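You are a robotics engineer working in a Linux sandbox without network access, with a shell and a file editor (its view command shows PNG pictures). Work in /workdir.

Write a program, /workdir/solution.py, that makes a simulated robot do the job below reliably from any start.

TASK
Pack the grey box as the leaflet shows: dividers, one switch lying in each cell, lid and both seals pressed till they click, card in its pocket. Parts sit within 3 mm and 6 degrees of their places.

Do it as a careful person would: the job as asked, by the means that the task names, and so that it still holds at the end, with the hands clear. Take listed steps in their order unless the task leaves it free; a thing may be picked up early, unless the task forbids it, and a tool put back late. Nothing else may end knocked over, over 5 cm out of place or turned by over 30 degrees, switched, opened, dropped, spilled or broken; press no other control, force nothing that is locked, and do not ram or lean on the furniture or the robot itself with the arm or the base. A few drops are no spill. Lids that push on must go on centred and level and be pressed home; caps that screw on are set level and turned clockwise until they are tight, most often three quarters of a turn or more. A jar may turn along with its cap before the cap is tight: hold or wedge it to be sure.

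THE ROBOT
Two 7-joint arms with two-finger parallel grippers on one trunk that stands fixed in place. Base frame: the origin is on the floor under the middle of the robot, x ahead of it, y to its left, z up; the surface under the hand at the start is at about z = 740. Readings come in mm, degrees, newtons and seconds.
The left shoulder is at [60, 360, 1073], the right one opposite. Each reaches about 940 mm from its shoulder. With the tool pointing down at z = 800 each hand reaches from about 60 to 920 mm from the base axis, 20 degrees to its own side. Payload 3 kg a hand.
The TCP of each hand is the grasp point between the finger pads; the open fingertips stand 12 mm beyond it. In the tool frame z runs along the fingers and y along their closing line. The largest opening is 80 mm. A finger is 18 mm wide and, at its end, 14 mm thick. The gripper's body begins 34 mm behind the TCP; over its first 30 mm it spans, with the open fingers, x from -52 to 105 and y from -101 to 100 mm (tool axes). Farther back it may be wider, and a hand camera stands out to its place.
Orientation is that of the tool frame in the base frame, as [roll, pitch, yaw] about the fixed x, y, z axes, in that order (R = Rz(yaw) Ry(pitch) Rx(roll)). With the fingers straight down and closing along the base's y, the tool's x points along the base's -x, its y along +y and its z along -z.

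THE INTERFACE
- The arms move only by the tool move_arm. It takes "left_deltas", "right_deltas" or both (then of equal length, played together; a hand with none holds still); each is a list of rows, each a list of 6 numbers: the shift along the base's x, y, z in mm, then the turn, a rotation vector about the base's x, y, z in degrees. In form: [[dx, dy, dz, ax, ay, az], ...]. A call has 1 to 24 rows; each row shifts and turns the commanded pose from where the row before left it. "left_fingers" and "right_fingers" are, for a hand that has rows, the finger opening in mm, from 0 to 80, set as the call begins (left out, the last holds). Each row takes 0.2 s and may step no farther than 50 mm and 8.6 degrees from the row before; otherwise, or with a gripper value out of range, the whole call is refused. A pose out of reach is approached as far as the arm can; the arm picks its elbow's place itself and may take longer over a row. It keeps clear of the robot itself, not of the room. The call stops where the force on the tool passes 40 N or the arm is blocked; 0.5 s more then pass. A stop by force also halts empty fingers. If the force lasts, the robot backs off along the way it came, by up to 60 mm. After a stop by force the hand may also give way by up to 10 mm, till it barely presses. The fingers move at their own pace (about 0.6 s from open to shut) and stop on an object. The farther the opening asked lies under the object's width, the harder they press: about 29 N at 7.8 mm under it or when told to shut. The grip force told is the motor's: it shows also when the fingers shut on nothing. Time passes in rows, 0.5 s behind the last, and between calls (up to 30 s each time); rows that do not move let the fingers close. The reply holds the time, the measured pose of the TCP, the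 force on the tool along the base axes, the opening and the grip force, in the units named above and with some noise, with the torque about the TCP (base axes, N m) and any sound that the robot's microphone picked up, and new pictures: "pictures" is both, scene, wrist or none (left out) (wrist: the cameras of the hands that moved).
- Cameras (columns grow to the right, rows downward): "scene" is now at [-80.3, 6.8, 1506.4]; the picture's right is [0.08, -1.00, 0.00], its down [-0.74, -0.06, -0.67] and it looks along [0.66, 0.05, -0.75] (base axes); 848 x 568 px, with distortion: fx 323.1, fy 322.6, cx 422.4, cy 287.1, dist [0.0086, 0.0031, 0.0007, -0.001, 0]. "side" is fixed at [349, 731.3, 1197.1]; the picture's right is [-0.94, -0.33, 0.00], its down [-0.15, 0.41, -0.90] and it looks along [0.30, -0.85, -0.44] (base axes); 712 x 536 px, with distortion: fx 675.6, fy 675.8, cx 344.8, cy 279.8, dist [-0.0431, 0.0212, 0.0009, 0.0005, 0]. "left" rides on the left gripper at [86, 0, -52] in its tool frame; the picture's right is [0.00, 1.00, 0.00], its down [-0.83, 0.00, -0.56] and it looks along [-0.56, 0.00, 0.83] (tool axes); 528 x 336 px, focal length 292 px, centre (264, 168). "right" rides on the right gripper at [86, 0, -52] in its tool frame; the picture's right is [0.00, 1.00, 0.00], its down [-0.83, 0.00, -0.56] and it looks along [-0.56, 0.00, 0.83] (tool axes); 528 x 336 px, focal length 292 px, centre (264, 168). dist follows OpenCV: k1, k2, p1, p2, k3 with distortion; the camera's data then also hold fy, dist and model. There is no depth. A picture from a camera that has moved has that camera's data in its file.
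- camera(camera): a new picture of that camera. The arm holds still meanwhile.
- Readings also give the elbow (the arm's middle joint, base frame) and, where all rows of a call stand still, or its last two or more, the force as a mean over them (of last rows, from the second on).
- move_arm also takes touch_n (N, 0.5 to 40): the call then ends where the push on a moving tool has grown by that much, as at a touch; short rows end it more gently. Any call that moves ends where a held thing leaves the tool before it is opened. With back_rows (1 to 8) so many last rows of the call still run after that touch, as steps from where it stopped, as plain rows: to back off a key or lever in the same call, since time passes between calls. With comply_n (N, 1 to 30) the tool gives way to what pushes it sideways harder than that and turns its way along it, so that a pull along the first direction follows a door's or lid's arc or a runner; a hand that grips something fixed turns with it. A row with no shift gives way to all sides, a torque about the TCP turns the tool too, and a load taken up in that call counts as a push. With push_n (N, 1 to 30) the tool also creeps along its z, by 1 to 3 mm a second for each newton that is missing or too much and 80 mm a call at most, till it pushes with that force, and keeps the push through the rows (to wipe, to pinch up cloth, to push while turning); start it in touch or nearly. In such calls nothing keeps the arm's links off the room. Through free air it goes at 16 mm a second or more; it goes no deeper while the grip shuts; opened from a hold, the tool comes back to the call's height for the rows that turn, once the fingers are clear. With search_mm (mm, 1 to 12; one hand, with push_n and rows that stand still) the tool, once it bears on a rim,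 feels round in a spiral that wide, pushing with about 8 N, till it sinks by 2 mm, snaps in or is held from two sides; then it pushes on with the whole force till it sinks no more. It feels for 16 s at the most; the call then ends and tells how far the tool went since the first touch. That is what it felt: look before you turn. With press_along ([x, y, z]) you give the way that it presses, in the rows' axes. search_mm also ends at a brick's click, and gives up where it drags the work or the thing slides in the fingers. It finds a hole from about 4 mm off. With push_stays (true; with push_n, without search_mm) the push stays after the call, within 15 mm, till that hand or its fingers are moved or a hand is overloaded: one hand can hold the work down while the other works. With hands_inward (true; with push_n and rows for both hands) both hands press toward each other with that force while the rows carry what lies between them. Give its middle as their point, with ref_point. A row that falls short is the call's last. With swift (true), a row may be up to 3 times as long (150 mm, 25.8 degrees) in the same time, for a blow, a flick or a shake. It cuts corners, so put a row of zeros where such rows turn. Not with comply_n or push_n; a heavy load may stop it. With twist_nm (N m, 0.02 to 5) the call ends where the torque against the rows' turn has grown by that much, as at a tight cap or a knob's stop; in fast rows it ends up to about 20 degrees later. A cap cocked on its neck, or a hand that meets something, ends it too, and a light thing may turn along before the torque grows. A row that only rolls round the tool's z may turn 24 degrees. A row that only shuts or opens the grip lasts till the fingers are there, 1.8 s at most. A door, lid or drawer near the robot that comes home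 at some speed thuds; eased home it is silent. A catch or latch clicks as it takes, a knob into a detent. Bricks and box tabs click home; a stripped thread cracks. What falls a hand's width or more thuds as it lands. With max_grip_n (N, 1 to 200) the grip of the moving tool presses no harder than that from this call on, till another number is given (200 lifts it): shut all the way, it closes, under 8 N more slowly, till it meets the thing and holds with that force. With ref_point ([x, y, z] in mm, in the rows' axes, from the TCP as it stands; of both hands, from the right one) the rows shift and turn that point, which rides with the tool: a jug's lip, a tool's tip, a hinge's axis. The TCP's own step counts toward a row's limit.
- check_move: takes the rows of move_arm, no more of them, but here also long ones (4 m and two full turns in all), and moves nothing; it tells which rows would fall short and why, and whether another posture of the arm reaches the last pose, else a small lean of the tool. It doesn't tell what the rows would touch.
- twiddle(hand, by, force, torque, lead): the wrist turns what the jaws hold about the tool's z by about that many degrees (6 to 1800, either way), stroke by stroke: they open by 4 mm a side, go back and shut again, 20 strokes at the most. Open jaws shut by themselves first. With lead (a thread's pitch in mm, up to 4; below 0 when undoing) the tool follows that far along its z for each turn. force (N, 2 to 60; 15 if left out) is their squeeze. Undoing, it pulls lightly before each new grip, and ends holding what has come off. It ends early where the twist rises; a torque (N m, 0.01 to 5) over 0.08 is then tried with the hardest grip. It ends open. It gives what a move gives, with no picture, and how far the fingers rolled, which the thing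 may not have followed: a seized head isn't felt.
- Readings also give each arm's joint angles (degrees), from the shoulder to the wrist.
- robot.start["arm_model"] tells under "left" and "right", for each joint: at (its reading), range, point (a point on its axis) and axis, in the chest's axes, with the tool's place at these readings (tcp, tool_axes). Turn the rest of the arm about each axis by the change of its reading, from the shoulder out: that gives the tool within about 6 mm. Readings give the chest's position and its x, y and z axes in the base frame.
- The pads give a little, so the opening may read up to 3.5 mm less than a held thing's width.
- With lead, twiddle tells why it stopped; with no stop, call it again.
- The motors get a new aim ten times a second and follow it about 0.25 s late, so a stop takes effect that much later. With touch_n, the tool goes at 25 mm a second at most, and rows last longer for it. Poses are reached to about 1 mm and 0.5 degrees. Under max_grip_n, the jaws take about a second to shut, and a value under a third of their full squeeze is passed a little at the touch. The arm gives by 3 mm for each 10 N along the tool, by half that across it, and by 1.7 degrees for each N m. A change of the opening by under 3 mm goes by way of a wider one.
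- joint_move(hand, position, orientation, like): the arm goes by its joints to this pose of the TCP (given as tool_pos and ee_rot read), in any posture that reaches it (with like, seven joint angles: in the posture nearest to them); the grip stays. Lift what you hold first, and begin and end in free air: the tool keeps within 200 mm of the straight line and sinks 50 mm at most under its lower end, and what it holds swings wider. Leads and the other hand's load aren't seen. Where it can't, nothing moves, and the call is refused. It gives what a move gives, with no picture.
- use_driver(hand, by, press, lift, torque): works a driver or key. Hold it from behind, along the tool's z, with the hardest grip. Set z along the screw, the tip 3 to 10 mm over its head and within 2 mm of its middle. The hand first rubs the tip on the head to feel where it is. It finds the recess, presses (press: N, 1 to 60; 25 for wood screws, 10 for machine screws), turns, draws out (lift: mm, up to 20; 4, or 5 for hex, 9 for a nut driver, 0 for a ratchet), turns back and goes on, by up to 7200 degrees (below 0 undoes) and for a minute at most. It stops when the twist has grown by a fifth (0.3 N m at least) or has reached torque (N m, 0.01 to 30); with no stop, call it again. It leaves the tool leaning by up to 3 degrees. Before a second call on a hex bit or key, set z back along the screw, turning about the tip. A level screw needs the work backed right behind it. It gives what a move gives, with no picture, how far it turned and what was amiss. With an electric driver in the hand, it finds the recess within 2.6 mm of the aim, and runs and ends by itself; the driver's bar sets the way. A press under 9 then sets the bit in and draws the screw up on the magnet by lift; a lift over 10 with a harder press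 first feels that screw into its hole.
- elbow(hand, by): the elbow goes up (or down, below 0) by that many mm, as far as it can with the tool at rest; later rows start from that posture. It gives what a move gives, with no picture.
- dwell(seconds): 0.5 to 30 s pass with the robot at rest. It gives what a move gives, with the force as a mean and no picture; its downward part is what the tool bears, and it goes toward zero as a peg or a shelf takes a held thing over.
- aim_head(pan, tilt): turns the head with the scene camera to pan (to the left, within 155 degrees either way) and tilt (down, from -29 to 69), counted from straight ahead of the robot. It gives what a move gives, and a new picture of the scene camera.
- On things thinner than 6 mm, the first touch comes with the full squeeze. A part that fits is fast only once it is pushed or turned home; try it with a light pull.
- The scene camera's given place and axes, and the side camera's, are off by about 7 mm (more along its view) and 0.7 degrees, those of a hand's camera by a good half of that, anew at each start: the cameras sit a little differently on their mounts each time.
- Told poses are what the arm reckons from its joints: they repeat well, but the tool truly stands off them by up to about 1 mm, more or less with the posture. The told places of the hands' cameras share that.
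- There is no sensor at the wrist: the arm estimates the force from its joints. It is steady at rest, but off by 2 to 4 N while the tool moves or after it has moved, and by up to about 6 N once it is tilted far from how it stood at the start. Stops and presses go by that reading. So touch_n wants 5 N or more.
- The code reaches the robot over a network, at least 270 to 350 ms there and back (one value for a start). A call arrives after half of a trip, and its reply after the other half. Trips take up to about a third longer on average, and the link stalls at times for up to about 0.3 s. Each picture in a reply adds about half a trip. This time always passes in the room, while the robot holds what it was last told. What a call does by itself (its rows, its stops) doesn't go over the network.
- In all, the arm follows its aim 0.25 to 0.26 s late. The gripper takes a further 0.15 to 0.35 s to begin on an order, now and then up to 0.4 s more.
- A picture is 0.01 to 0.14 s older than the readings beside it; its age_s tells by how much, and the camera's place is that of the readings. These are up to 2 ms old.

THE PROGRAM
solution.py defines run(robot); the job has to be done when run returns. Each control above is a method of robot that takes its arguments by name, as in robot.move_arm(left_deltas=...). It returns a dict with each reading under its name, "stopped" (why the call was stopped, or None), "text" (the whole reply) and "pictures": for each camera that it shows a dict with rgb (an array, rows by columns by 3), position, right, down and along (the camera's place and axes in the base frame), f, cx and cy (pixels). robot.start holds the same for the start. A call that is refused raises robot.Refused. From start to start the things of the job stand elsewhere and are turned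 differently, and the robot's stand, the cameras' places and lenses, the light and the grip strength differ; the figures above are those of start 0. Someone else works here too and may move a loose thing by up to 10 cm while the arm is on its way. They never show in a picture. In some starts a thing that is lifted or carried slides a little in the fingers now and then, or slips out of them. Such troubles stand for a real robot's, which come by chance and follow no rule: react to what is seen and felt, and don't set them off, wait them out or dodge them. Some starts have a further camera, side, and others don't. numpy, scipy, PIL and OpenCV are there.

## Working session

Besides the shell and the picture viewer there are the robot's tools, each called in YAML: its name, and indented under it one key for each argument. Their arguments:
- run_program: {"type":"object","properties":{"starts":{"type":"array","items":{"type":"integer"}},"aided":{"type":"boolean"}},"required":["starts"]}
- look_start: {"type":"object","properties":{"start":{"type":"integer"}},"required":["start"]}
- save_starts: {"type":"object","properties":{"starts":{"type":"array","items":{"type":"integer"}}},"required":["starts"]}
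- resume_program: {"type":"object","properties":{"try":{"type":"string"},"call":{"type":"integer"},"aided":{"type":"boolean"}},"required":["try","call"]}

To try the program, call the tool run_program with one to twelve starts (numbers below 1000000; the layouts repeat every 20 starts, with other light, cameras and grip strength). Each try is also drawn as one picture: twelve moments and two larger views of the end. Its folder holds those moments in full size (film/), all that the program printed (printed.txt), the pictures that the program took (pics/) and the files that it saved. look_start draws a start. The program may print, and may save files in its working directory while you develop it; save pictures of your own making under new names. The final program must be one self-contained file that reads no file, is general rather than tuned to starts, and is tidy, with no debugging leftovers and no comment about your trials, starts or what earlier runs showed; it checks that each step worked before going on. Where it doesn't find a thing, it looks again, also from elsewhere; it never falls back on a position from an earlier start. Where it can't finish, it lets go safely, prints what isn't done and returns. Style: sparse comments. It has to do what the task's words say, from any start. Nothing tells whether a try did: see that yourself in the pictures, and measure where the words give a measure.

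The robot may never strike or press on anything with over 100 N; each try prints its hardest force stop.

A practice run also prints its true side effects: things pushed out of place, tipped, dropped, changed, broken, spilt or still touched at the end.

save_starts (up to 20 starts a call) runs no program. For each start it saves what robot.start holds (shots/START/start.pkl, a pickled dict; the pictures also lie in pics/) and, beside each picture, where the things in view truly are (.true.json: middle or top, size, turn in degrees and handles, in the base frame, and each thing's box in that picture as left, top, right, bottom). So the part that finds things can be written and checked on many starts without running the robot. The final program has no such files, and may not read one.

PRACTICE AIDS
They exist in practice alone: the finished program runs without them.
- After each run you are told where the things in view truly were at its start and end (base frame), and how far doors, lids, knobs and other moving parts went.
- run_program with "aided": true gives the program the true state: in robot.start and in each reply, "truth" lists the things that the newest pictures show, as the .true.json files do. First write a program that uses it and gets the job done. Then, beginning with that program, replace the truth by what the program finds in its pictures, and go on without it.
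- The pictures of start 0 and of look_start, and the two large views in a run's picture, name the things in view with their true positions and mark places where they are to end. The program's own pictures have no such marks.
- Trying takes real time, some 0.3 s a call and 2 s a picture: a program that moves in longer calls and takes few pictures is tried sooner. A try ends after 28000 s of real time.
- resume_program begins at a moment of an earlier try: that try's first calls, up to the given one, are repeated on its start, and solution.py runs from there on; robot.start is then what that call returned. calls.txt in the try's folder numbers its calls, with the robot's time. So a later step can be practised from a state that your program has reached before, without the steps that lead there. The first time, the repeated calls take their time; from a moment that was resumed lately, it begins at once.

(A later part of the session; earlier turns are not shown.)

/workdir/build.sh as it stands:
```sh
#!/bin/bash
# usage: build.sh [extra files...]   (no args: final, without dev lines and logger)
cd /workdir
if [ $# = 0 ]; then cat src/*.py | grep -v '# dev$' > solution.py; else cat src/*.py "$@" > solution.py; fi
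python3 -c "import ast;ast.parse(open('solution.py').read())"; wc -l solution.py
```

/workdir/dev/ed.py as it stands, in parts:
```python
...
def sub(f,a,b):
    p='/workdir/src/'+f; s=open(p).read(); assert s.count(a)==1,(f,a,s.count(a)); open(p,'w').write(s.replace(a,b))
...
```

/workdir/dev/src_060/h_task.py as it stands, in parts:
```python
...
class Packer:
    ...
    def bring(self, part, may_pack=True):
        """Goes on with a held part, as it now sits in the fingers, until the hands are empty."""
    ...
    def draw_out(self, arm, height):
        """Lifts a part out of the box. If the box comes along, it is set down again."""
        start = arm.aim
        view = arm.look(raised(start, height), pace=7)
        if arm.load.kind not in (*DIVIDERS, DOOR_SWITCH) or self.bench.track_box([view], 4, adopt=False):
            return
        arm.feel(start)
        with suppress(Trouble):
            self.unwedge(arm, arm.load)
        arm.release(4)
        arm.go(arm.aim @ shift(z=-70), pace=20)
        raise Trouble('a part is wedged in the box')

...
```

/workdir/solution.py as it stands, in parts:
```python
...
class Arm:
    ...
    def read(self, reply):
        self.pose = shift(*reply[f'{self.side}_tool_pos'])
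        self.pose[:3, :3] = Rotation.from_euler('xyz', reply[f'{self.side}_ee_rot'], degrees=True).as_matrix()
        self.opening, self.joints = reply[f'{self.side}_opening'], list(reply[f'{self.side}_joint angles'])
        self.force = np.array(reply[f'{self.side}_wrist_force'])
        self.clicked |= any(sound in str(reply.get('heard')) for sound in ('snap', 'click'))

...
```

run_program:
  starts: [116,117,118,119,120,121,122,123,124,125,126,127]
  aided: true

```text
start 116: the program ran to its end; ended at 630 s after 296 calls; force stops 0; side effects: none; picture: runs/062_start116/film.png
truly, at the start (base frame, mm): grey returnable box middle [664.0, -96.0, 760.0], turned -90.0 degrees; short divider middle [519.0, -198.0, 759.0], turned -90.0 degrees; short divider middle [485.0, -198.0, 759.0], turned -90.0 degrees; long divider middle [553.0, -198.0, 759.0], turned -90.0 degrees; finished switch middle [838.0, 236.0, 751.0], turned 6.0 degrees; finished switch middle [785.0, -27.0, 751.0], turned 59.0 degrees; finished switch middle [662.0, 189.0, 751.0], turned -81.0 degrees; finished switch middle [678.0, 90.0, 751.0], turned -24.0 degrees; finished switch middle [744.0, 163.0, 751.0], turned 89.0 degrees; finished switch middle [758.0, 80.0, 751.0], turned -16.0 degrees; pink kanban card middle [450.0, -198.0, 768.0], turned -90.0 degrees; yellow box lid middle [514.0, 53.0, 753.0], turned -91.0 degrees; red push seal middle [798.0, -129.0, 752.0], turned -67.0 degrees; red push seal middle [577.0, -94.0, 752.0], turned 120.0 degrees; steel pipe clip middle [460.0, 278.0, 753.0], turned -97.0 degrees; small yellow bin middle [538.0, 278.0, 761.0], turned 3.0 degrees
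truly, at the end (base frame, mm): grey returnable box middle [664.0, -91.0, 760.0], turned -90.0 degrees; short divider middle [670.0, -59.0, 760.0], turned -180.0 degrees; short divider middle [670.0, -123.0, 760.0], turned -180.0 degrees; long divider middle [670.0, -91.0, 760.0], turned -90.0 degrees; finished switch middle [642.0, -156.0, 755.0], turned -90.0 degrees; finished switch middle [698.0, -155.0, 755.0], turned -89.0 degrees; finished switch middle [698.0, -27.0, 755.0], turned -90.0 degrees; finished switch middle [641.0, -91.0, 755.0], turned -89.0 degrees; finished switch middle [641.0, -27.0, 755.0], turned -89.0 degrees; finished switch middle [697.0, -92.0, 755.0], turned -89.0 degrees; pink kanban card middle [606.0, -92.0, 769.0], turned -90.0 degrees; yellow box lid middle [670.0, -91.0, 786.0], turned -90.0 degrees; red push seal middle [669.0, 19.0, 778.0], turned -35.0 degrees; red push seal middle [671.0, -201.0, 778.0], turned -90.0 degrees; short blue post middle [532.0, 598.0, 775.0], turned -90.0 degrees; green sign middle [456.0, 510.0, 766.0], turned -90.0 degrees
truly, parts that move: first cover tip slides from 0 (shut) to 4 (open) mm: 0 at the start, 0 to 0 on the way, 0 at the end

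cpu 50 s, calls 297

start 117: the program ran to its end; ended at 653 s after 310 calls; force stops 0; side effects: none; picture: runs/062_start117/film.png
truly, at the start (base frame, mm): grey returnable box middle [664.0, -46.0, 760.0], turned -90.0 degrees; short divider middle [519.0, -148.0, 759.0], turned -90.0 degrees; short divider middle [485.0, -148.0, 759.0], turned -90.0 degrees; long divider middle [553.0, -148.0, 759.0], turned -90.0 degrees; finished switch middle [616.0, 223.0, 751.0], turned 94.0 degrees; finished switch middle [795.0, -91.0, 751.0], turned -154.0 degrees; finished switch middle [680.0, 191.0, 751.0], turned 0.0 degrees; finished switch middle [661.0, 116.0, 751.0], turned -157.0 degrees; finished switch middle [799.0, 227.0, 751.0], turned 172.0 degrees; finished switch middle [796.0, 78.0, 751.0], turned 21.0 degrees; pink kanban card middle [450.0, -148.0, 768.0], turned -90.0 degrees; yellow box lid middle [504.0, 122.0, 753.0], turned -88.0 degrees; red push seal middle [682.0, -267.0, 752.0], turned -42.0 degrees; red push seal middle [461.0, -47.0, 752.0], turned -99.0 degrees; white glide track middle [688.0, 323.0, 759.0], turned -90.0 degrees; small yellow bin middle [538.0, 328.0, 761.0], turned 3.0 degrees
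truly, at the end (base frame, mm): grey returnable box middle [669.0, -47.0, 760.0], turned -90.0 degrees; short divider middle [675.0, -15.0, 760.0], turned -180.0 degrees; short divider middle [676.0, -79.0, 760.0], turned -180.0 degrees; long divider middle [675.0, -47.0, 760.0], turned -90.0 degrees; finished switch middle [646.0, -46.0, 755.0], turned -90.0 degrees; finished switch middle [703.0, -112.0, 755.0], turned -89.0 degrees; finished switch middle [704.0, -47.0, 755.0], turned -89.0 degrees; finished switch middle [703.0, 18.0, 755.0], turned -90.0 degrees; finished switch middle [646.0, 17.0, 755.0], turned -89.0 degrees; finished switch middle [646.0, -112.0, 755.0], turned -89.0 degrees; pink kanban card middle [609.0, -47.0, 769.0], turned -89.0 degrees; yellow box lid middle [675.0, -46.0, 786.0], turned -90.0 degrees; red push seal middle [676.0, -156.0, 778.0], turned -12.0 degrees; red push seal middle [674.0, 64.0, 778.0], turned -129.0 degrees; green sign middle [456.0, 560.0, 766.0], turned -90.0 degrees; short blue post middle [532.0, 472.0, 775.0], turned -90.0 degrees
truly, parts that move: first cover tip slides from 0 (shut) to 4 (open) mm: 0 at the start, 0 to 0 on the way, 0 at the end; second cover tip slides from 0 (shut) to 4 (open) mm: 0 at the start, 0 to 0 on the way, 0 at the end

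cpu 47 s, calls 311

start 118: the program ran to its end; ended at 838 s after 365 calls; force stops 0; side effects: none; picture: runs/062_start118/film.png
truly, at the start (base frame, mm): grey returnable box middle [514.0, -146.0, 760.0], turned -90.0 degrees; short divider middle [369.0, -248.0, 759.0], turned -90.0 degrees; short divider middle [335.0, -248.0, 759.0], turned -90.0 degrees; long divider middle [403.0, -248.0, 759.0], turned -90.0 degrees; finished switch middle [490.0, 100.0, 751.0], turned -133.0 degrees; finished switch middle [603.0, -330.0, 751.0], turned -179.0 degrees; finished switch middle [606.0, 96.0, 751.0], turned 57.0 degrees; finished switch middle [514.0, 30.0, 751.0], turned -2.0 degrees; finished switch middle [716.0, 118.0, 751.0], turned 80.0 degrees; finished switch middle [631.0, -101.0, 751.0], turned -110.0 degrees; pink kanban card middle [300.0, -248.0, 768.0], turned -90.0 degrees; yellow box lid middle [356.0, 26.0, 753.0], turned -95.0 degrees; red push seal middle [381.0, -131.0, 752.0], turned -175.0 degrees; red push seal middle [480.0, -376.0, 752.0], turned 9.0 degrees; white glide track middle [538.0, 223.0, 759.0], turned -90.0 degrees; small yellow bin middle [388.0, 228.0, 761.0], turned 3.0 degrees
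truly, at the end (base frame, mm): grey returnable box middle [513.0, -146.0, 760.0], turned -90.0 degrees; short divider middle [519.0, -115.0, 760.0], turned 0.0 degrees; short divider middle [519.0, -178.0, 760.0], turned 0.0 degrees; long divider middle [519.0, -146.0, 760.0], turned -90.0 degrees; finished switch middle [490.0, -210.0, 755.0], turned -90.0 degrees; finished switch middle [548.0, -211.0, 755.0], turned -88.0 degrees; finished switch middle [548.0, -147.0, 755.0], turned -88.0 degrees; finished switch middle [547.0, -83.0, 755.0], turned -89.0 degrees; finished switch middle [491.0, -82.0, 755.0], turned -90.0 degrees; finished switch middle [491.0, -146.0, 755.0], turned -90.0 degrees; pink kanban card middle [455.0, -147.0, 769.0], turned -90.0 degrees; yellow box lid middle [519.0, -146.0, 786.0], turned -90.0 degrees; red push seal middle [519.0, -256.0, 778.0], turned -83.0 degrees; red push seal middle [519.0, -36.0, 778.0], turned 43.0 degrees; second cover tip middle [540.0, -564.0, 758.0], slid to 0.0 (shut 0.0, open 4.0); short blue post middle [382.0, 548.0, 775.0], turned -90.0 degrees
truly, parts that move: second cover tip slides from 0 (shut) to 4 (open) mm: 0 at the start, 0 to 0 on the way, 0 at the end; first cover tip slides from 0 (shut) to 4 (open) mm: 0 at the start, 0 to 0 on the way, 0 at the end; fourth cover tip slides from 0 (shut) to 4 (open) mm: 0 at the start, 0 to 0 on the way, 0 at the end
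98 the fingers missed a switch; 148 a part slipped out of the fingers
cpu 109 s, calls 366

start 119: the program ran to its end; ended at 734 s after 346 calls; force stops 0; side effects: none; picture: runs/062_start119/film.png
truly, at the start (base frame, mm): grey returnable box middle [725.0, -158.0, 760.0], turned -79.0 degrees; short divider middle [519.0, -248.0, 759.0], turned -90.0 degrees; short divider middle [485.0, -248.0, 759.0], turned -90.0 degrees; long divider middle [553.0, -248.0, 759.0], turned -90.0 degrees; finished switch middle [616.0, 95.0, 751.0], turned -4.0 degrees; finished switch middle [617.0, 15.0, 751.0], turned -2.0 degrees; finished switch middle [694.0, 86.0, 751.0], turned 1.0 degrees; finished switch middle [706.0, 13.0, 751.0], turned -1.0 degrees; finished switch middle [843.0, 179.0, 751.0], turned 94.0 degrees; finished switch middle [780.0, 107.0, 751.0], turned 81.0 degrees; pink kanban card middle [450.0, -248.0, 768.0], turned -90.0 degrees; yellow box lid middle [499.0, 20.0, 753.0], turned -90.0 degrees; red push seal middle [474.0, -134.0, 752.0], turned -110.0 degrees; red push seal middle [639.0, -335.0, 752.0], turned 140.0 degrees; long cream post middle [532.0, 310.0, 787.0], turned -90.0 degrees; small yellow bin middle [538.0, 228.0, 761.0], turned 3.0 degrees
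truly, at the end (base frame, mm): grey returnable box middle [727.0, -157.0, 760.0], turned -78.0 degrees; short divider middle [726.0, -125.0, 760.0], turned -168.0 degrees; short divider middle [739.0, -187.0, 760.0], turned -168.0 degrees; long divider middle [732.0, -156.0, 760.0], turned -78.0 degrees; finished switch middle [760.0, -151.0, 755.0], turned -78.0 degrees; finished switch middle [747.0, -87.0, 755.0], turned -78.0 degrees; finished switch middle [719.0, -225.0, 755.0], turned -77.0 degrees; finished switch middle [773.0, -214.0, 755.0], turned -78.0 degrees; finished switch middle [705.0, -161.0, 755.0], turned -76.0 degrees; finished switch middle [692.0, -99.0, 755.0], turned -78.0 degrees; pink kanban card middle [670.0, -170.0, 769.0], turned -78.0 degrees; yellow box lid middle [732.0, -156.0, 786.0], turned -78.0 degrees; red push seal middle [755.0, -264.0, 778.0], turned 23.0 degrees; red push seal middle [710.0, -49.0, 778.0], turned -155.0 degrees; short blue post middle [532.0, 548.0, 775.0], turned -90.0 degrees; black pipe saddle middle [460.0, 554.0, 762.0], turned -84.0 degrees
truly, parts that move: second cover tip slides from 0 (shut) to 4 (open) mm: 0 at the start, 0 to 0 on the way, 0 at the end
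219 a part slipped out of the fingers
cpu 77 s, calls 347

start 120: the program ran to its end; ended at 742 s after 341 calls; force stops 0; side effects: none; picture: runs/062_start120/film.png
truly, at the start (base frame, mm): grey returnable box middle [678.0, -49.0, 760.0], turned -82.0 degrees; short divider middle [519.0, -148.0, 759.0], turned -90.0 degrees; short divider middle [485.0, -148.0, 759.0], turned -90.0 degrees; long divider middle [553.0, -148.0, 759.0], turned -90.0 degrees; finished switch middle [596.0, 233.0, 751.0], turned 8.0 degrees; finished switch middle [613.0, 116.0, 751.0], turned -4.0 degrees; finished switch middle [688.0, 195.0, 751.0], turned 8.0 degrees; finished switch middle [763.0, 133.0, 751.0], turned -108.0 degrees; finished switch middle [775.0, 236.0, 751.0], turned -161.0 degrees; finished switch middle [690.0, 257.0, 751.0], turned 89.0 degrees; pink kanban card middle [450.0, -148.0, 768.0], turned -90.0 degrees; yellow box lid middle [490.0, 132.0, 753.0], turned -90.0 degrees; red push seal middle [521.0, -42.0, 752.0], turned -18.0 degrees; red push seal middle [762.0, -198.0, 752.0], turned 172.0 degrees; long cream post middle [532.0, 410.0, 787.0], turned -90.0 degrees; small yellow bin middle [538.0, 328.0, 761.0], turned 3.0 degrees
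truly, at the end (base frame, mm): grey returnable box middle [678.0, -47.0, 760.0], turned -82.0 degrees; short divider middle [689.0, -78.0, 760.0], turned -172.0 degrees; short divider middle [680.0, -15.0, 760.0], turned -172.0 degrees; long divider middle [684.0, -47.0, 760.0], turned -82.0 degrees; finished switch middle [712.0, -41.0, 755.0], turned -80.0 degrees; finished switch middle [721.0, -106.0, 755.0], turned -81.0 degrees; finished switch middle [666.0, -113.0, 755.0], turned -80.0 degrees; finished switch middle [702.0, 21.0, 755.0], turned -81.0 degrees; finished switch middle [646.0, 13.0, 755.0], turned -82.0 degrees; finished switch middle [656.0, -50.0, 755.0], turned -82.0 degrees; pink kanban card middle [620.0, -55.0, 769.0], turned -82.0 degrees; yellow box lid middle [684.0, -46.0, 786.0], turned -82.0 degrees; red push seal middle [668.0, 63.0, 778.0], turned 113.0 degrees; red push seal middle [700.0, -155.0, 778.0], turned -179.0 degrees; green sign middle [456.0, 560.0, 766.0], turned -90.0 degrees; short blue post middle [532.0, 472.0, 775.0], turned -90.0 degrees
truly, parts that move: first cover tip slides from 0 (shut) to 4 (open) mm: 0 at the start, 0 to 0 on the way, 0 at the end
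102 the fingers missed a switch; 226 a part slipped out of the fingers
cpu 70 s, calls 342

start 121: the program ran to its end; ended at 651 s after 310 calls; force stops 0; side effects: none; picture: runs/062_start121/film.png
truly, at the start (base frame, mm): grey returnable box middle [640.0, -78.0, 760.0], turned -87.0 degrees; short divider middle [469.0, -148.0, 759.0], turned -90.0 degrees; short divider middle [435.0, -148.0, 759.0], turned -90.0 degrees; long divider middle [503.0, -148.0, 759.0], turned -90.0 degrees; finished switch middle [572.0, 214.0, 751.0], turned -14.0 degrees; finished switch middle [569.0, 117.0, 751.0], turned -1.0 degrees; finished switch middle [784.0, 256.0, 751.0], turned -28.0 degrees; finished switch middle [653.0, 142.0, 751.0], turned -9.0 degrees; finished switch middle [679.0, 241.0, 751.0], turned 110.0 degrees; finished switch middle [739.0, 159.0, 751.0], turned -117.0 degrees; pink kanban card middle [400.0, -148.0, 768.0], turned -90.0 degrees; yellow box lid middle [444.0, 130.0, 753.0], turned -84.0 degrees; red push seal middle [619.0, -270.0, 752.0], turned -5.0 degrees; red push seal middle [529.0, -92.0, 752.0], turned -40.0 degrees; white glide track middle [638.0, 323.0, 759.0], turned -90.0 degrees; grey pipe rail middle [636.0, 400.0, 760.0], turned 0.0 degrees
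truly, at the end (base frame, mm): grey returnable box middle [641.0, -77.0, 760.0], turned -86.0 degrees; short divider middle [645.0, -45.0, 760.0], turned -176.0 degrees; short divider middle [649.0, -109.0, 760.0], turned -176.0 degrees; long divider middle [647.0, -77.0, 760.0], turned -86.0 degrees; finished switch middle [671.0, -11.0, 755.0], turned -85.0 degrees; finished switch middle [679.0, -139.0, 755.0], turned -85.0 degrees; finished switch middle [675.0, -75.0, 755.0], turned -86.0 degrees; finished switch middle [614.0, -14.0, 755.0], turned -86.0 degrees; finished switch middle [623.0, -143.0, 755.0], turned -85.0 degrees; finished switch middle [619.0, -79.0, 755.0], turned -86.0 degrees; pink kanban card middle [583.0, -81.0, 769.0], turned -86.0 degrees; yellow box lid middle [647.0, -77.0, 786.0], turned -86.0 degrees; red push seal middle [654.0, -186.0, 778.0], turned -1.0 degrees; red push seal middle [639.0, 33.0, 778.0], turned 113.0 degrees; short blue post middle [482.0, 472.0, 775.0], turned -90.0 degrees; short blue post middle [482.0, 648.0, 775.0], turned -90.0 degrees
truly, parts that move: first cover tip slides from 0 (shut) to 4 (open) mm: 0 at the start, 0 to 0 on the way, 0 at the end; second cover tip slides from 0 (shut) to 4 (open) mm: 0 at the start, 0 to 0 on the way, 0 at the end; fourth cover tip slides from 0 (shut) to 4 (open) mm: 0 at the start, 0 to 0 on the way, 0 at the end

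cpu 52 s, calls 311

start 122: the program ran to its end; ended at 730 s after 322 calls; force stops 0; side effects: none; picture: runs/062_start122/film.png
truly, at the start (base frame, mm): grey returnable box middle [568.0, -97.0, 760.0], turned -90.0 degrees; short divider middle [419.0, -198.0, 759.0], turned -90.0 degrees; short divider middle [385.0, -198.0, 759.0], turned -90.0 degrees; long divider middle [453.0, -198.0, 759.0], turned -90.0 degrees; finished switch middle [503.0, 138.0, 751.0], turned -170.0 degrees; finished switch middle [683.0, -104.0, 751.0], turned -100.0 degrees; finished switch middle [590.0, 189.0, 751.0], turned 12.0 degrees; finished switch middle [588.0, 114.0, 751.0], turned -18.0 degrees; finished switch middle [688.0, 152.0, 751.0], turned -39.0 degrees; finished switch middle [683.0, 27.0, 751.0], turned -4.0 degrees; pink kanban card middle [350.0, -198.0, 768.0], turned -90.0 degrees; yellow box lid middle [386.0, 32.0, 753.0], turned -88.0 degrees; red push seal middle [695.0, -50.0, 752.0], turned -55.0 degrees; red push seal middle [681.0, -343.0, 752.0], turned -98.0 degrees; small yellow bin middle [438.0, 278.0, 761.0], turned 3.0 degrees; white glide track middle [588.0, 273.0, 759.0], turned -90.0 degrees
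truly, at the end (base frame, mm): grey returnable box middle [569.0, -97.0, 760.0], turned -89.0 degrees; short divider middle [576.0, -129.0, 760.0], turned -179.0 degrees; short divider middle [574.0, -66.0, 760.0], turned 1.0 degrees; long divider middle [575.0, -97.0, 760.0], turned -89.0 degrees; finished switch middle [604.0, -97.0, 755.0], turned -88.0 degrees; finished switch middle [548.0, -162.0, 755.0], turned -89.0 degrees; finished switch middle [603.0, -32.0, 755.0], turned -87.0 degrees; finished switch middle [547.0, -34.0, 755.0], turned -88.0 degrees; finished switch middle [547.0, -98.0, 755.0], turned -89.0 degrees; finished switch middle [605.0, -160.0, 755.0], turned -86.0 degrees; pink kanban card middle [510.0, -98.0, 769.0], turned -89.0 degrees; yellow box lid middle [575.0, -97.0, 786.0], turned -89.0 degrees; red push seal middle [576.0, -207.0, 778.0], turned 99.0 degrees; red push seal middle [573.0, 13.0, 778.0], turned 59.0 degrees; short blue post middle [432.0, 598.0, 775.0], turned -90.0 degrees; first cover tip middle [590.0, -578.0, 758.0], slid to 0.0 (shut 0.0, open 4.0)
truly, parts that move: first cover tip slides from 0 (shut) to 4 (open) mm: 0 at the start, 0 to 0 on the way, 0 at the end; second cover tip slides from 0 (shut) to 4 (open) mm: 0 at the start, 0 to 0 on the way, 0 at the end; sixth cover tip slides from 0 (shut) to 4 (open) mm: 0 at the start, 0 to 0 on the way, 0 at the end
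192 a switch is not where it was
cpu 70 s, calls 323

start 123: the program ran to its end; ended at 845 s after 371 calls; force stops 0; side effects: none; picture: runs/062_start123/film.png
truly, at the start (base frame, mm): grey returnable box middle [600.0, -94.0, 760.0], turned -88.0 degrees; short divider middle [469.0, -198.0, 759.0], turned -90.0 degrees; short divider middle [435.0, -198.0, 759.0], turned -90.0 degrees; long divider middle [503.0, -198.0, 759.0], turned -90.0 degrees; finished switch middle [562.0, 192.0, 751.0], turned -172.0 degrees; finished switch middle [731.0, -98.0, 751.0], turned 129.0 degrees; finished switch middle [640.0, 192.0, 751.0], turned 48.0 degrees; finished switch middle [628.0, 100.0, 751.0], turned -41.0 degrees; finished switch middle [713.0, 200.0, 751.0], turned 2.0 degrees; finished switch middle [720.0, 68.0, 751.0], turned -11.0 degrees; pink kanban card middle [400.0, -198.0, 768.0], turned -90.0 degrees; yellow box lid middle [445.0, 96.0, 753.0], turned -88.0 degrees; red push seal middle [742.0, -220.0, 752.0], turned -177.0 degrees; red push seal middle [666.0, -322.0, 752.0], turned -85.0 degrees; white glide track middle [638.0, 273.0, 759.0], turned -90.0 degrees; second cover tip middle [640.0, -514.0, 758.0], slid to 0.0 (shut 0.0, open 4.0)
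truly, at the end (base frame, mm): grey returnable box middle [599.0, -91.0, 760.0], turned -88.0 degrees; short divider middle [606.0, -123.0, 760.0], turned -178.0 degrees; short divider middle [604.0, -59.0, 760.0], turned -178.0 degrees; long divider middle [605.0, -91.0, 760.0], turned -88.0 degrees; finished switch middle [631.0, -25.0, 755.0], turned -87.0 degrees; finished switch middle [636.0, -155.0, 755.0], turned -87.0 degrees; finished switch middle [579.0, -157.0, 755.0], turned -88.0 degrees; finished switch middle [577.0, -92.0, 755.0], turned -87.0 degrees; finished switch middle [634.0, -89.0, 755.0], turned -85.0 degrees; finished switch middle [575.0, -28.0, 755.0], turned -86.0 degrees; pink kanban card middle [541.0, -93.0, 769.0], turned -88.0 degrees; yellow box lid middle [605.0, -91.0, 786.0], turned -88.0 degrees; red push seal middle [609.0, -201.0, 778.0], turned -175.0 degrees; red push seal middle [601.0, 19.0, 778.0], turned -53.0 degrees; short blue post middle [482.0, 598.0, 775.0], turned -90.0 degrees; steel pipe clip middle [478.0, 482.0, 753.0], turned -82.0 degrees
truly, parts that move: second cover tip slides from 0 (shut) to 4 (open) mm: 0 at the start, 0 to 0 on the way, 0 at the end; first cover tip slides from 0 (shut) to 4 (open) mm: 0 at the start, 0 to 0 on the way, 0 at the end
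121 a part slipped out of the fingers; 136 a part slipped out of the fingers
cpu 83 s, calls 372

start 124: the program ran to its end; ended at 711 s after 336 calls; force stops 0; side effects: none; picture: runs/062_start124/film.png
truly, at the start (base frame, mm): grey returnable box middle [509.0, -107.0, 760.0], turned -89.0 degrees; short divider middle [369.0, -198.0, 759.0], turned -90.0 degrees; short divider middle [335.0, -198.0, 759.0], turned -90.0 degrees; long divider middle [403.0, -198.0, 759.0], turned -90.0 degrees; finished switch middle [645.0, 93.0, 751.0], turned -169.0 degrees; finished switch middle [488.0, 83.0, 751.0], turned -22.0 degrees; finished switch middle [529.0, 173.0, 751.0], turned 87.0 degrees; finished switch middle [572.0, 74.0, 751.0], turned 3.0 degrees; finished switch middle [720.0, 196.0, 751.0], turned 83.0 degrees; finished switch middle [645.0, -47.0, 751.0], turned 105.0 degrees; pink kanban card middle [300.0, -198.0, 768.0], turned -90.0 degrees; yellow box lid middle [341.0, 54.0, 753.0], turned -90.0 degrees; red push seal middle [400.0, -327.0, 752.0], turned 22.0 degrees; red push seal middle [525.0, -339.0, 752.0], turned 35.0 degrees; white glide track middle [538.0, 273.0, 759.0], turned -90.0 degrees; second cover tip middle [540.0, -514.0, 758.0], slid to 0.0 (shut 0.0, open 4.0)
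truly, at the end (base frame, mm): grey returnable box middle [507.0, -107.0, 760.0], turned -89.0 degrees; short divider middle [513.0, -75.0, 760.0], turned 1.0 degrees; short divider middle [514.0, -139.0, 760.0], turned 1.0 degrees; long divider middle [513.0, -107.0, 760.0], turned -89.0 degrees; finished switch middle [542.0, -171.0, 755.0], turned -88.0 degrees; finished switch middle [542.0, -106.0, 755.0], turned -88.0 degrees; finished switch middle [485.0, -107.0, 755.0], turned -88.0 degrees; finished switch middle [539.0, -43.0, 755.0], turned -89.0 degrees; finished switch middle [484.0, -44.0, 755.0], turned -89.0 degrees; finished switch middle [486.0, -171.0, 755.0], turned -88.0 degrees; pink kanban card middle [449.0, -108.0, 769.0], turned -89.0 degrees; yellow box lid middle [513.0, -107.0, 786.0], turned -89.0 degrees; red push seal middle [516.0, -217.0, 778.0], turned 84.0 degrees; red push seal middle [511.0, 3.0, 778.0], turned -173.0 degrees; first cover tip middle [540.0, -578.0, 758.0], slid to 0.0 (shut 0.0, open 4.0); second cover tip middle [540.0, -514.0, 758.0], slid to 0.0 (shut 0.0, open 4.0)
truly, parts that move: second cover tip slides from 0 (shut) to 4 (open) mm: 0 at the start, 0 to 0 on the way, 0 at the end; first cover tip slides from 0 (shut) to 4 (open) mm: 0 at the start, 0 to 0 on the way, 0 at the end

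cpu 50 s, calls 337

start 125: the program ran to its end; ended at 780 s after 366 calls; force stops 0; side effects: none; picture: runs/062_start125/film.png
truly, at the start (base frame, mm): grey returnable box middle [664.0, 45.0, 760.0], turned -87.0 degrees; short divider middle [519.0, -48.0, 759.0], turned -90.0 degrees; short divider middle [485.0, -48.0, 759.0], turned -90.0 degrees; long divider middle [553.0, -48.0, 759.0], turned -90.0 degrees; finished switch middle [622.0, 294.0, 751.0], turned -8.0 degrees; finished switch middle [651.0, 216.0, 751.0], turned 5.0 degrees; finished switch middle [662.0, 356.0, 751.0], turned -177.0 degrees; finished switch middle [803.0, 343.0, 751.0], turned 156.0 degrees; finished switch middle [745.0, 231.0, 751.0], turned 111.0 degrees; finished switch middle [804.0, -74.0, 751.0], turned 36.0 degrees; pink kanban card middle [450.0, -48.0, 768.0], turned -90.0 degrees; yellow box lid middle [495.0, 209.0, 753.0], turned -93.0 degrees; red push seal middle [638.0, -169.0, 752.0], turned -135.0 degrees; red push seal middle [747.0, -114.0, 752.0], turned -158.0 degrees; second cover tip middle [690.0, -364.0, 758.0], slid to 0.0 (shut 0.0, open 4.0); black switch cover middle [704.0, -366.0, 748.0], turned -9.0 degrees
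truly, at the end (base frame, mm): grey returnable box middle [666.0, 45.0, 760.0], turned -87.0 degrees; short divider middle [671.0, 77.0, 760.0], turned 3.0 degrees; short divider middle [674.0, 13.0, 760.0], turned -177.0 degrees; long divider middle [672.0, 45.0, 760.0], turned -87.0 degrees; finished switch middle [698.0, 46.0, 755.0], turned -86.0 degrees; finished switch middle [696.0, 112.0, 755.0], turned -87.0 degrees; finished switch middle [702.0, -17.0, 755.0], turned -86.0 degrees; finished switch middle [646.0, -20.0, 755.0], turned -87.0 degrees; finished switch middle [643.0, 44.0, 755.0], turned -86.0 degrees; finished switch middle [639.0, 108.0, 755.0], turned -86.0 degrees; pink kanban card middle [608.0, 41.0, 769.0], turned -87.0 degrees; yellow box lid middle [672.0, 45.0, 786.0], turned -87.0 degrees; red push seal middle [666.0, 155.0, 778.0], turned -102.0 degrees; red push seal middle [678.0, -65.0, 778.0], turned -6.0 degrees; long cream post middle [532.0, 510.0, 787.0], turned -90.0 degrees; short blue post middle [532.0, 572.0, 775.0], turned -90.0 degrees
truly, parts that move: second cover tip slides from 0 (shut) to 4 (open) mm: 0 at the start, 0 to 0 on the way, 0 at the end; first cover tip slides from 0 (shut) to 4 (open) mm: 0 at the start, 0 to 0 on the way, 0 at the end

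cpu 68 s, calls 367

start 126: the program ran to its end; ended at 727 s after 334 calls; force stops 0; side effects: none; picture: runs/062_start126/film.png
truly, at the start (base frame, mm): grey returnable box middle [609.0, -51.0, 760.0], turned -92.0 degrees; short divider middle [469.0, -148.0, 759.0], turned -90.0 degrees; short divider middle [435.0, -148.0, 759.0], turned -90.0 degrees; long divider middle [503.0, -148.0, 759.0], turned -90.0 degrees; finished switch middle [571.0, 188.0, 751.0], turned 1.0 degrees; finished switch middle [562.0, 118.0, 751.0], turned -7.0 degrees; finished switch middle [658.0, 124.0, 751.0], turned 85.0 degrees; finished switch middle [823.0, 245.0, 751.0], turned -174.0 degrees; finished switch middle [669.0, 243.0, 751.0], turned 101.0 degrees; finished switch middle [725.0, 31.0, 751.0], turned 86.0 degrees; pink kanban card middle [400.0, -148.0, 768.0], turned -90.0 degrees; yellow box lid middle [455.0, 99.0, 753.0], turned -89.0 degrees; red push seal middle [468.0, -53.0, 752.0], turned 36.0 degrees; red push seal middle [589.0, -294.0, 752.0], turned 140.0 degrees; second cover tip middle [640.0, -464.0, 758.0], slid to 0.0 (shut 0.0, open 4.0); black switch cover middle [654.0, -466.0, 748.0], turned -9.0 degrees
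truly, at the end (base frame, mm): grey returnable box middle [609.0, -50.0, 760.0], turned -93.0 degrees; short divider middle [616.0, -18.0, 760.0], turned 177.0 degrees; short divider middle [613.0, -82.0, 760.0], turned 177.0 degrees; long divider middle [614.0, -51.0, 760.0], turned -93.0 degrees; finished switch middle [646.0, 13.0, 755.0], turned -93.0 degrees; finished switch middle [642.0, -52.0, 755.0], turned -92.0 degrees; finished switch middle [639.0, -115.0, 755.0], turned -91.0 degrees; finished switch middle [588.0, 14.0, 755.0], turned -93.0 degrees; finished switch middle [586.0, -48.0, 755.0], turned -92.0 degrees; finished switch middle [583.0, -113.0, 755.0], turned -92.0 degrees; pink kanban card middle [550.0, -48.0, 769.0], turned -93.0 degrees; yellow box lid middle [614.0, -50.0, 786.0], turned -93.0 degrees; red push seal middle [620.0, 60.0, 778.0], turned 62.0 degrees; red push seal middle [609.0, -160.0, 778.0], turned 166.0 degrees; short blue post middle [482.0, 472.0, 775.0], turned -90.0 degrees; short blue post middle [482.0, 648.0, 775.0], turned -90.0 degrees
truly, parts that move: second cover tip slides from 0 (shut) to 4 (open) mm: 0 at the start, 0 to 0 on the way, 0 at the end; first cover tip slides from 0 (shut) to 4 (open) mm: 0 at the start, 0 to 0 on the way, 0 at the end; fourth cover tip slides from 0 (shut) to 4 (open) mm: 0 at the start, 0 to 0 on the way, 0 at the end
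241 the fingers missed a lid
cpu 63 s, calls 335

start 127: the program ran to its end; ended at 662 s after 314 calls; force stops 0; side effects: none; picture: runs/062_start127/film.png
truly, at the start (base frame, mm): grey returnable box middle [564.0, -46.0, 760.0], turned -90.0 degrees; short divider middle [419.0, -148.0, 759.0], turned -90.0 degrees; short divider middle [385.0, -148.0, 759.0], turned -90.0 degrees; long divider middle [453.0, -148.0, 759.0], turned -90.0 degrees; finished switch middle [516.0, 237.0, 751.0], turned 79.0 degrees; finished switch middle [512.0, 147.0, 751.0], turned -7.0 degrees; finished switch middle [597.0, 122.0, 751.0], turned -3.0 degrees; finished switch middle [679.0, 91.0, 751.0], turned -119.0 degrees; finished switch middle [681.0, 215.0, 751.0], turned 92.0 degrees; finished switch middle [650.0, -225.0, 751.0], turned -144.0 degrees; pink kanban card middle [350.0, -148.0, 768.0], turned -90.0 degrees; yellow box lid middle [386.0, 127.0, 753.0], turned -86.0 degrees; red push seal middle [496.0, -242.0, 752.0], turned -112.0 degrees; red push seal middle [499.0, -212.0, 752.0], turned -99.0 degrees; white glide track middle [588.0, 323.0, 759.0], turned -90.0 degrees; second cover tip middle [590.0, -464.0, 758.0], slid to 0.0 (shut 0.0, open 4.0)
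truly, at the end (base frame, mm): grey returnable box middle [562.0, -45.0, 760.0], turned -89.0 degrees; short divider middle [569.0, -76.0, 760.0], turned -179.0 degrees; short divider middle [568.0, -13.0, 760.0], turned 1.0 degrees; long divider middle [568.0, -45.0, 760.0], turned -89.0 degrees; finished switch middle [540.0, -45.0, 755.0], turned -89.0 degrees; finished switch middle [597.0, -44.0, 755.0], turned -89.0 degrees; finished switch middle [597.0, 20.0, 755.0], turned -88.0 degrees; finished switch middle [598.0, -109.0, 755.0], turned -87.0 degrees; finished switch middle [539.0, 19.0, 755.0], turned -89.0 degrees; finished switch middle [540.0, -109.0, 755.0], turned -89.0 degrees; pink kanban card middle [504.0, -46.0, 769.0], turned -89.0 degrees; yellow box lid middle [568.0, -45.0, 786.0], turned -89.0 degrees; red push seal middle [569.0, -155.0, 778.0], turned -51.0 degrees; red push seal middle [567.0, 65.0, 778.0], turned 81.0 degrees; short blue post middle [432.0, 472.0, 775.0], turned -90.0 degrees; short blue post middle [432.0, 648.0, 775.0], turned -90.0 degrees
truly, parts that move: second cover tip slides from 0 (shut) to 4 (open) mm: 0 at the start, 0 to 0 on the way, 0 at the end; first cover tip slides from 0 (shut) to 4 (open) mm: 0 at the start, 0 to 0 on the way, 0 at the end

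cpu 46 s, calls 315
```

```bash
cd /workdir; ./build.sh; python3 - <<'E'
import ast,collections
src=open('solution.py').read(); t=ast.parse(src)
names=collections.Counter()
for n in ast.walk(t):
    if isinstance(n,ast.Name) and isinstance(n.ctx,ast.Load): names[n.id]+=1
    if isinstance(n,ast.Attribute) and isinstance(n.ctx,ast.Load): names[n.attr]+=1
for n in ast.walk(t):
    if isinstance(n,(ast.FunctionDef,ast.ClassDef)) and not names[n.name] and not n.name.startswith('__'): print('unused def',n.name)
    if isinstance(n,(ast.Import,ast.ImportFrom)):
        for a in n.names:
            if not names[(a.asname or a.name).split('.')[0]]: print('unused import',a.name)
    if isinstance(n,ast.Attribute) and isinstance(n.ctx,ast.Store) and not names[n.attr]: print('unused attr',n.attr)
    if isinstance(n,ast.FunctionDef):
        st={x.id for x in ast.walk(n) if isinstance(x,ast.Name) and isinstance(x.ctx,ast.Store)}|{a.arg for a in n.args.args}
        ld={x.id for x in ast.walk(n) if isinstance(x,ast.Name) and isinstance(x.ctx,ast.Load)}
        for v in st-ld-{'_','self'}: print('unused local',n.name,v)
for n in t.body:
    if isinstance(n,ast.Assign):
        for x in ast.walk(n):
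            if isinstance(x,ast.Name) and isinstance(x.ctx,ast.Store) and not names[x.id]: print('unused global',x.id)
E
head -24 solution.py; grep -n "#" solution.py | cut -c1-150; grep -n "print(" solution.py
```

```text
1826 solution.py
unused def run
"""Packs the switch box: dividers, six switches, lid, two seals and the kanban card.

Lengths are in mm, angles in degrees. A pose is a 4 x 4 matrix in the base frame.
"""
import itertools
from collections import Counter, namedtuple
from contextlib import suppress
from functools import cache, cached_property

import cv2
import numpy as np
from scipy.ndimage import gaussian_filter1d
from scipy.optimize import least_squares, linear_sum_assignment
from scipy.spatial import ConvexHull
from scipy.spatial.transform import Rotation


# ---------------------------------------------------------------- poses

def shift(x=0.0, y=0.0, z=0.0):
    pose = np.eye(4)
    pose[:3, 3] = x, y, z
    return pose

18:# ---------------------------------------------------------------- poses
88:# ---------------------------------------------------------------- shapes
209:# ---------------------------------------------------------------- the parts, each about the middle of its foot
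299:# ---------------------------------------------------------------- seeing
712:# ---------------------------------------------------------------- an arm
868:# ---------------------------------------------------------------- how the parts are held and where they go
870:# grasp is the tool's pose in the part's frame and width what lies between the pads.
871:# They open wider than that by room, and may shut narrower by give.
873:# A slot has one or more places that look alike. lean is how the part is tilted from its place as it is let go.
976:# A switch is tipped in its cell, so that the opening fingers clear the walls.
1000:# ---------------------------------------------------------------- what lies where
1284:# ---------------------------------------------------------------- choosing a hand, a hold and a way
1286:# goal is where the part is brought: a place in the box, or else a pose. hold is the other hand's in a handover.
1488:# ---------------------------------------------------------------- the job
1825:        print(f'Stopped: {trouble}. Not done: {", ".join(steps)}.')
```

```bash
cd /workdir/dev && cat > e1.py <<'E'
from ed import *
sub('h_task.py',"""        with suppress(Trouble):
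            self.bring(self.part, may_pack=False)
        for arm in self.arms:
            with suppress(Trouble):""","""        with suppress(Exception):
            self.bring(self.part, may_pack=False)
        for arm in self.arms:
            with suppress(Trouble, arm.robot.Refused):""")
E
python3 e1.py; cd ..; ./build.sh; tail -24 solution.py; md5sum solution.py; cp solution.py dev/final_063.py; cp -r src dev/src_063
```

```text
1826 solution.py
        if self.bench.track(views, part):
            self.admit(part)
        else:
            self.find_again(part)

    def finish(self):
        with suppress(Exception):
            self.bring(self.part, may_pack=False)
        for arm in self.arms:
            with suppress(Trouble, arm.robot.Refused):
                if arm.load:
                    arm.feel(raised(arm.aim, arm.table - arm.aim[2, 3]))
                    arm.release()
                self.bench.park(arm)


def run(robot):
    packer = Packer(robot)
    try:
        packer.work()
    except Exception as trouble:
        steps = dict.fromkeys(slot.step for slot in packer.todo())
        print(f'Stopped: {trouble}. Not done: {", ".join(steps)}.')
    packer.finish()
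f95c0fad1a135fe56a8cc31ba70c6c6f  solution.py
```

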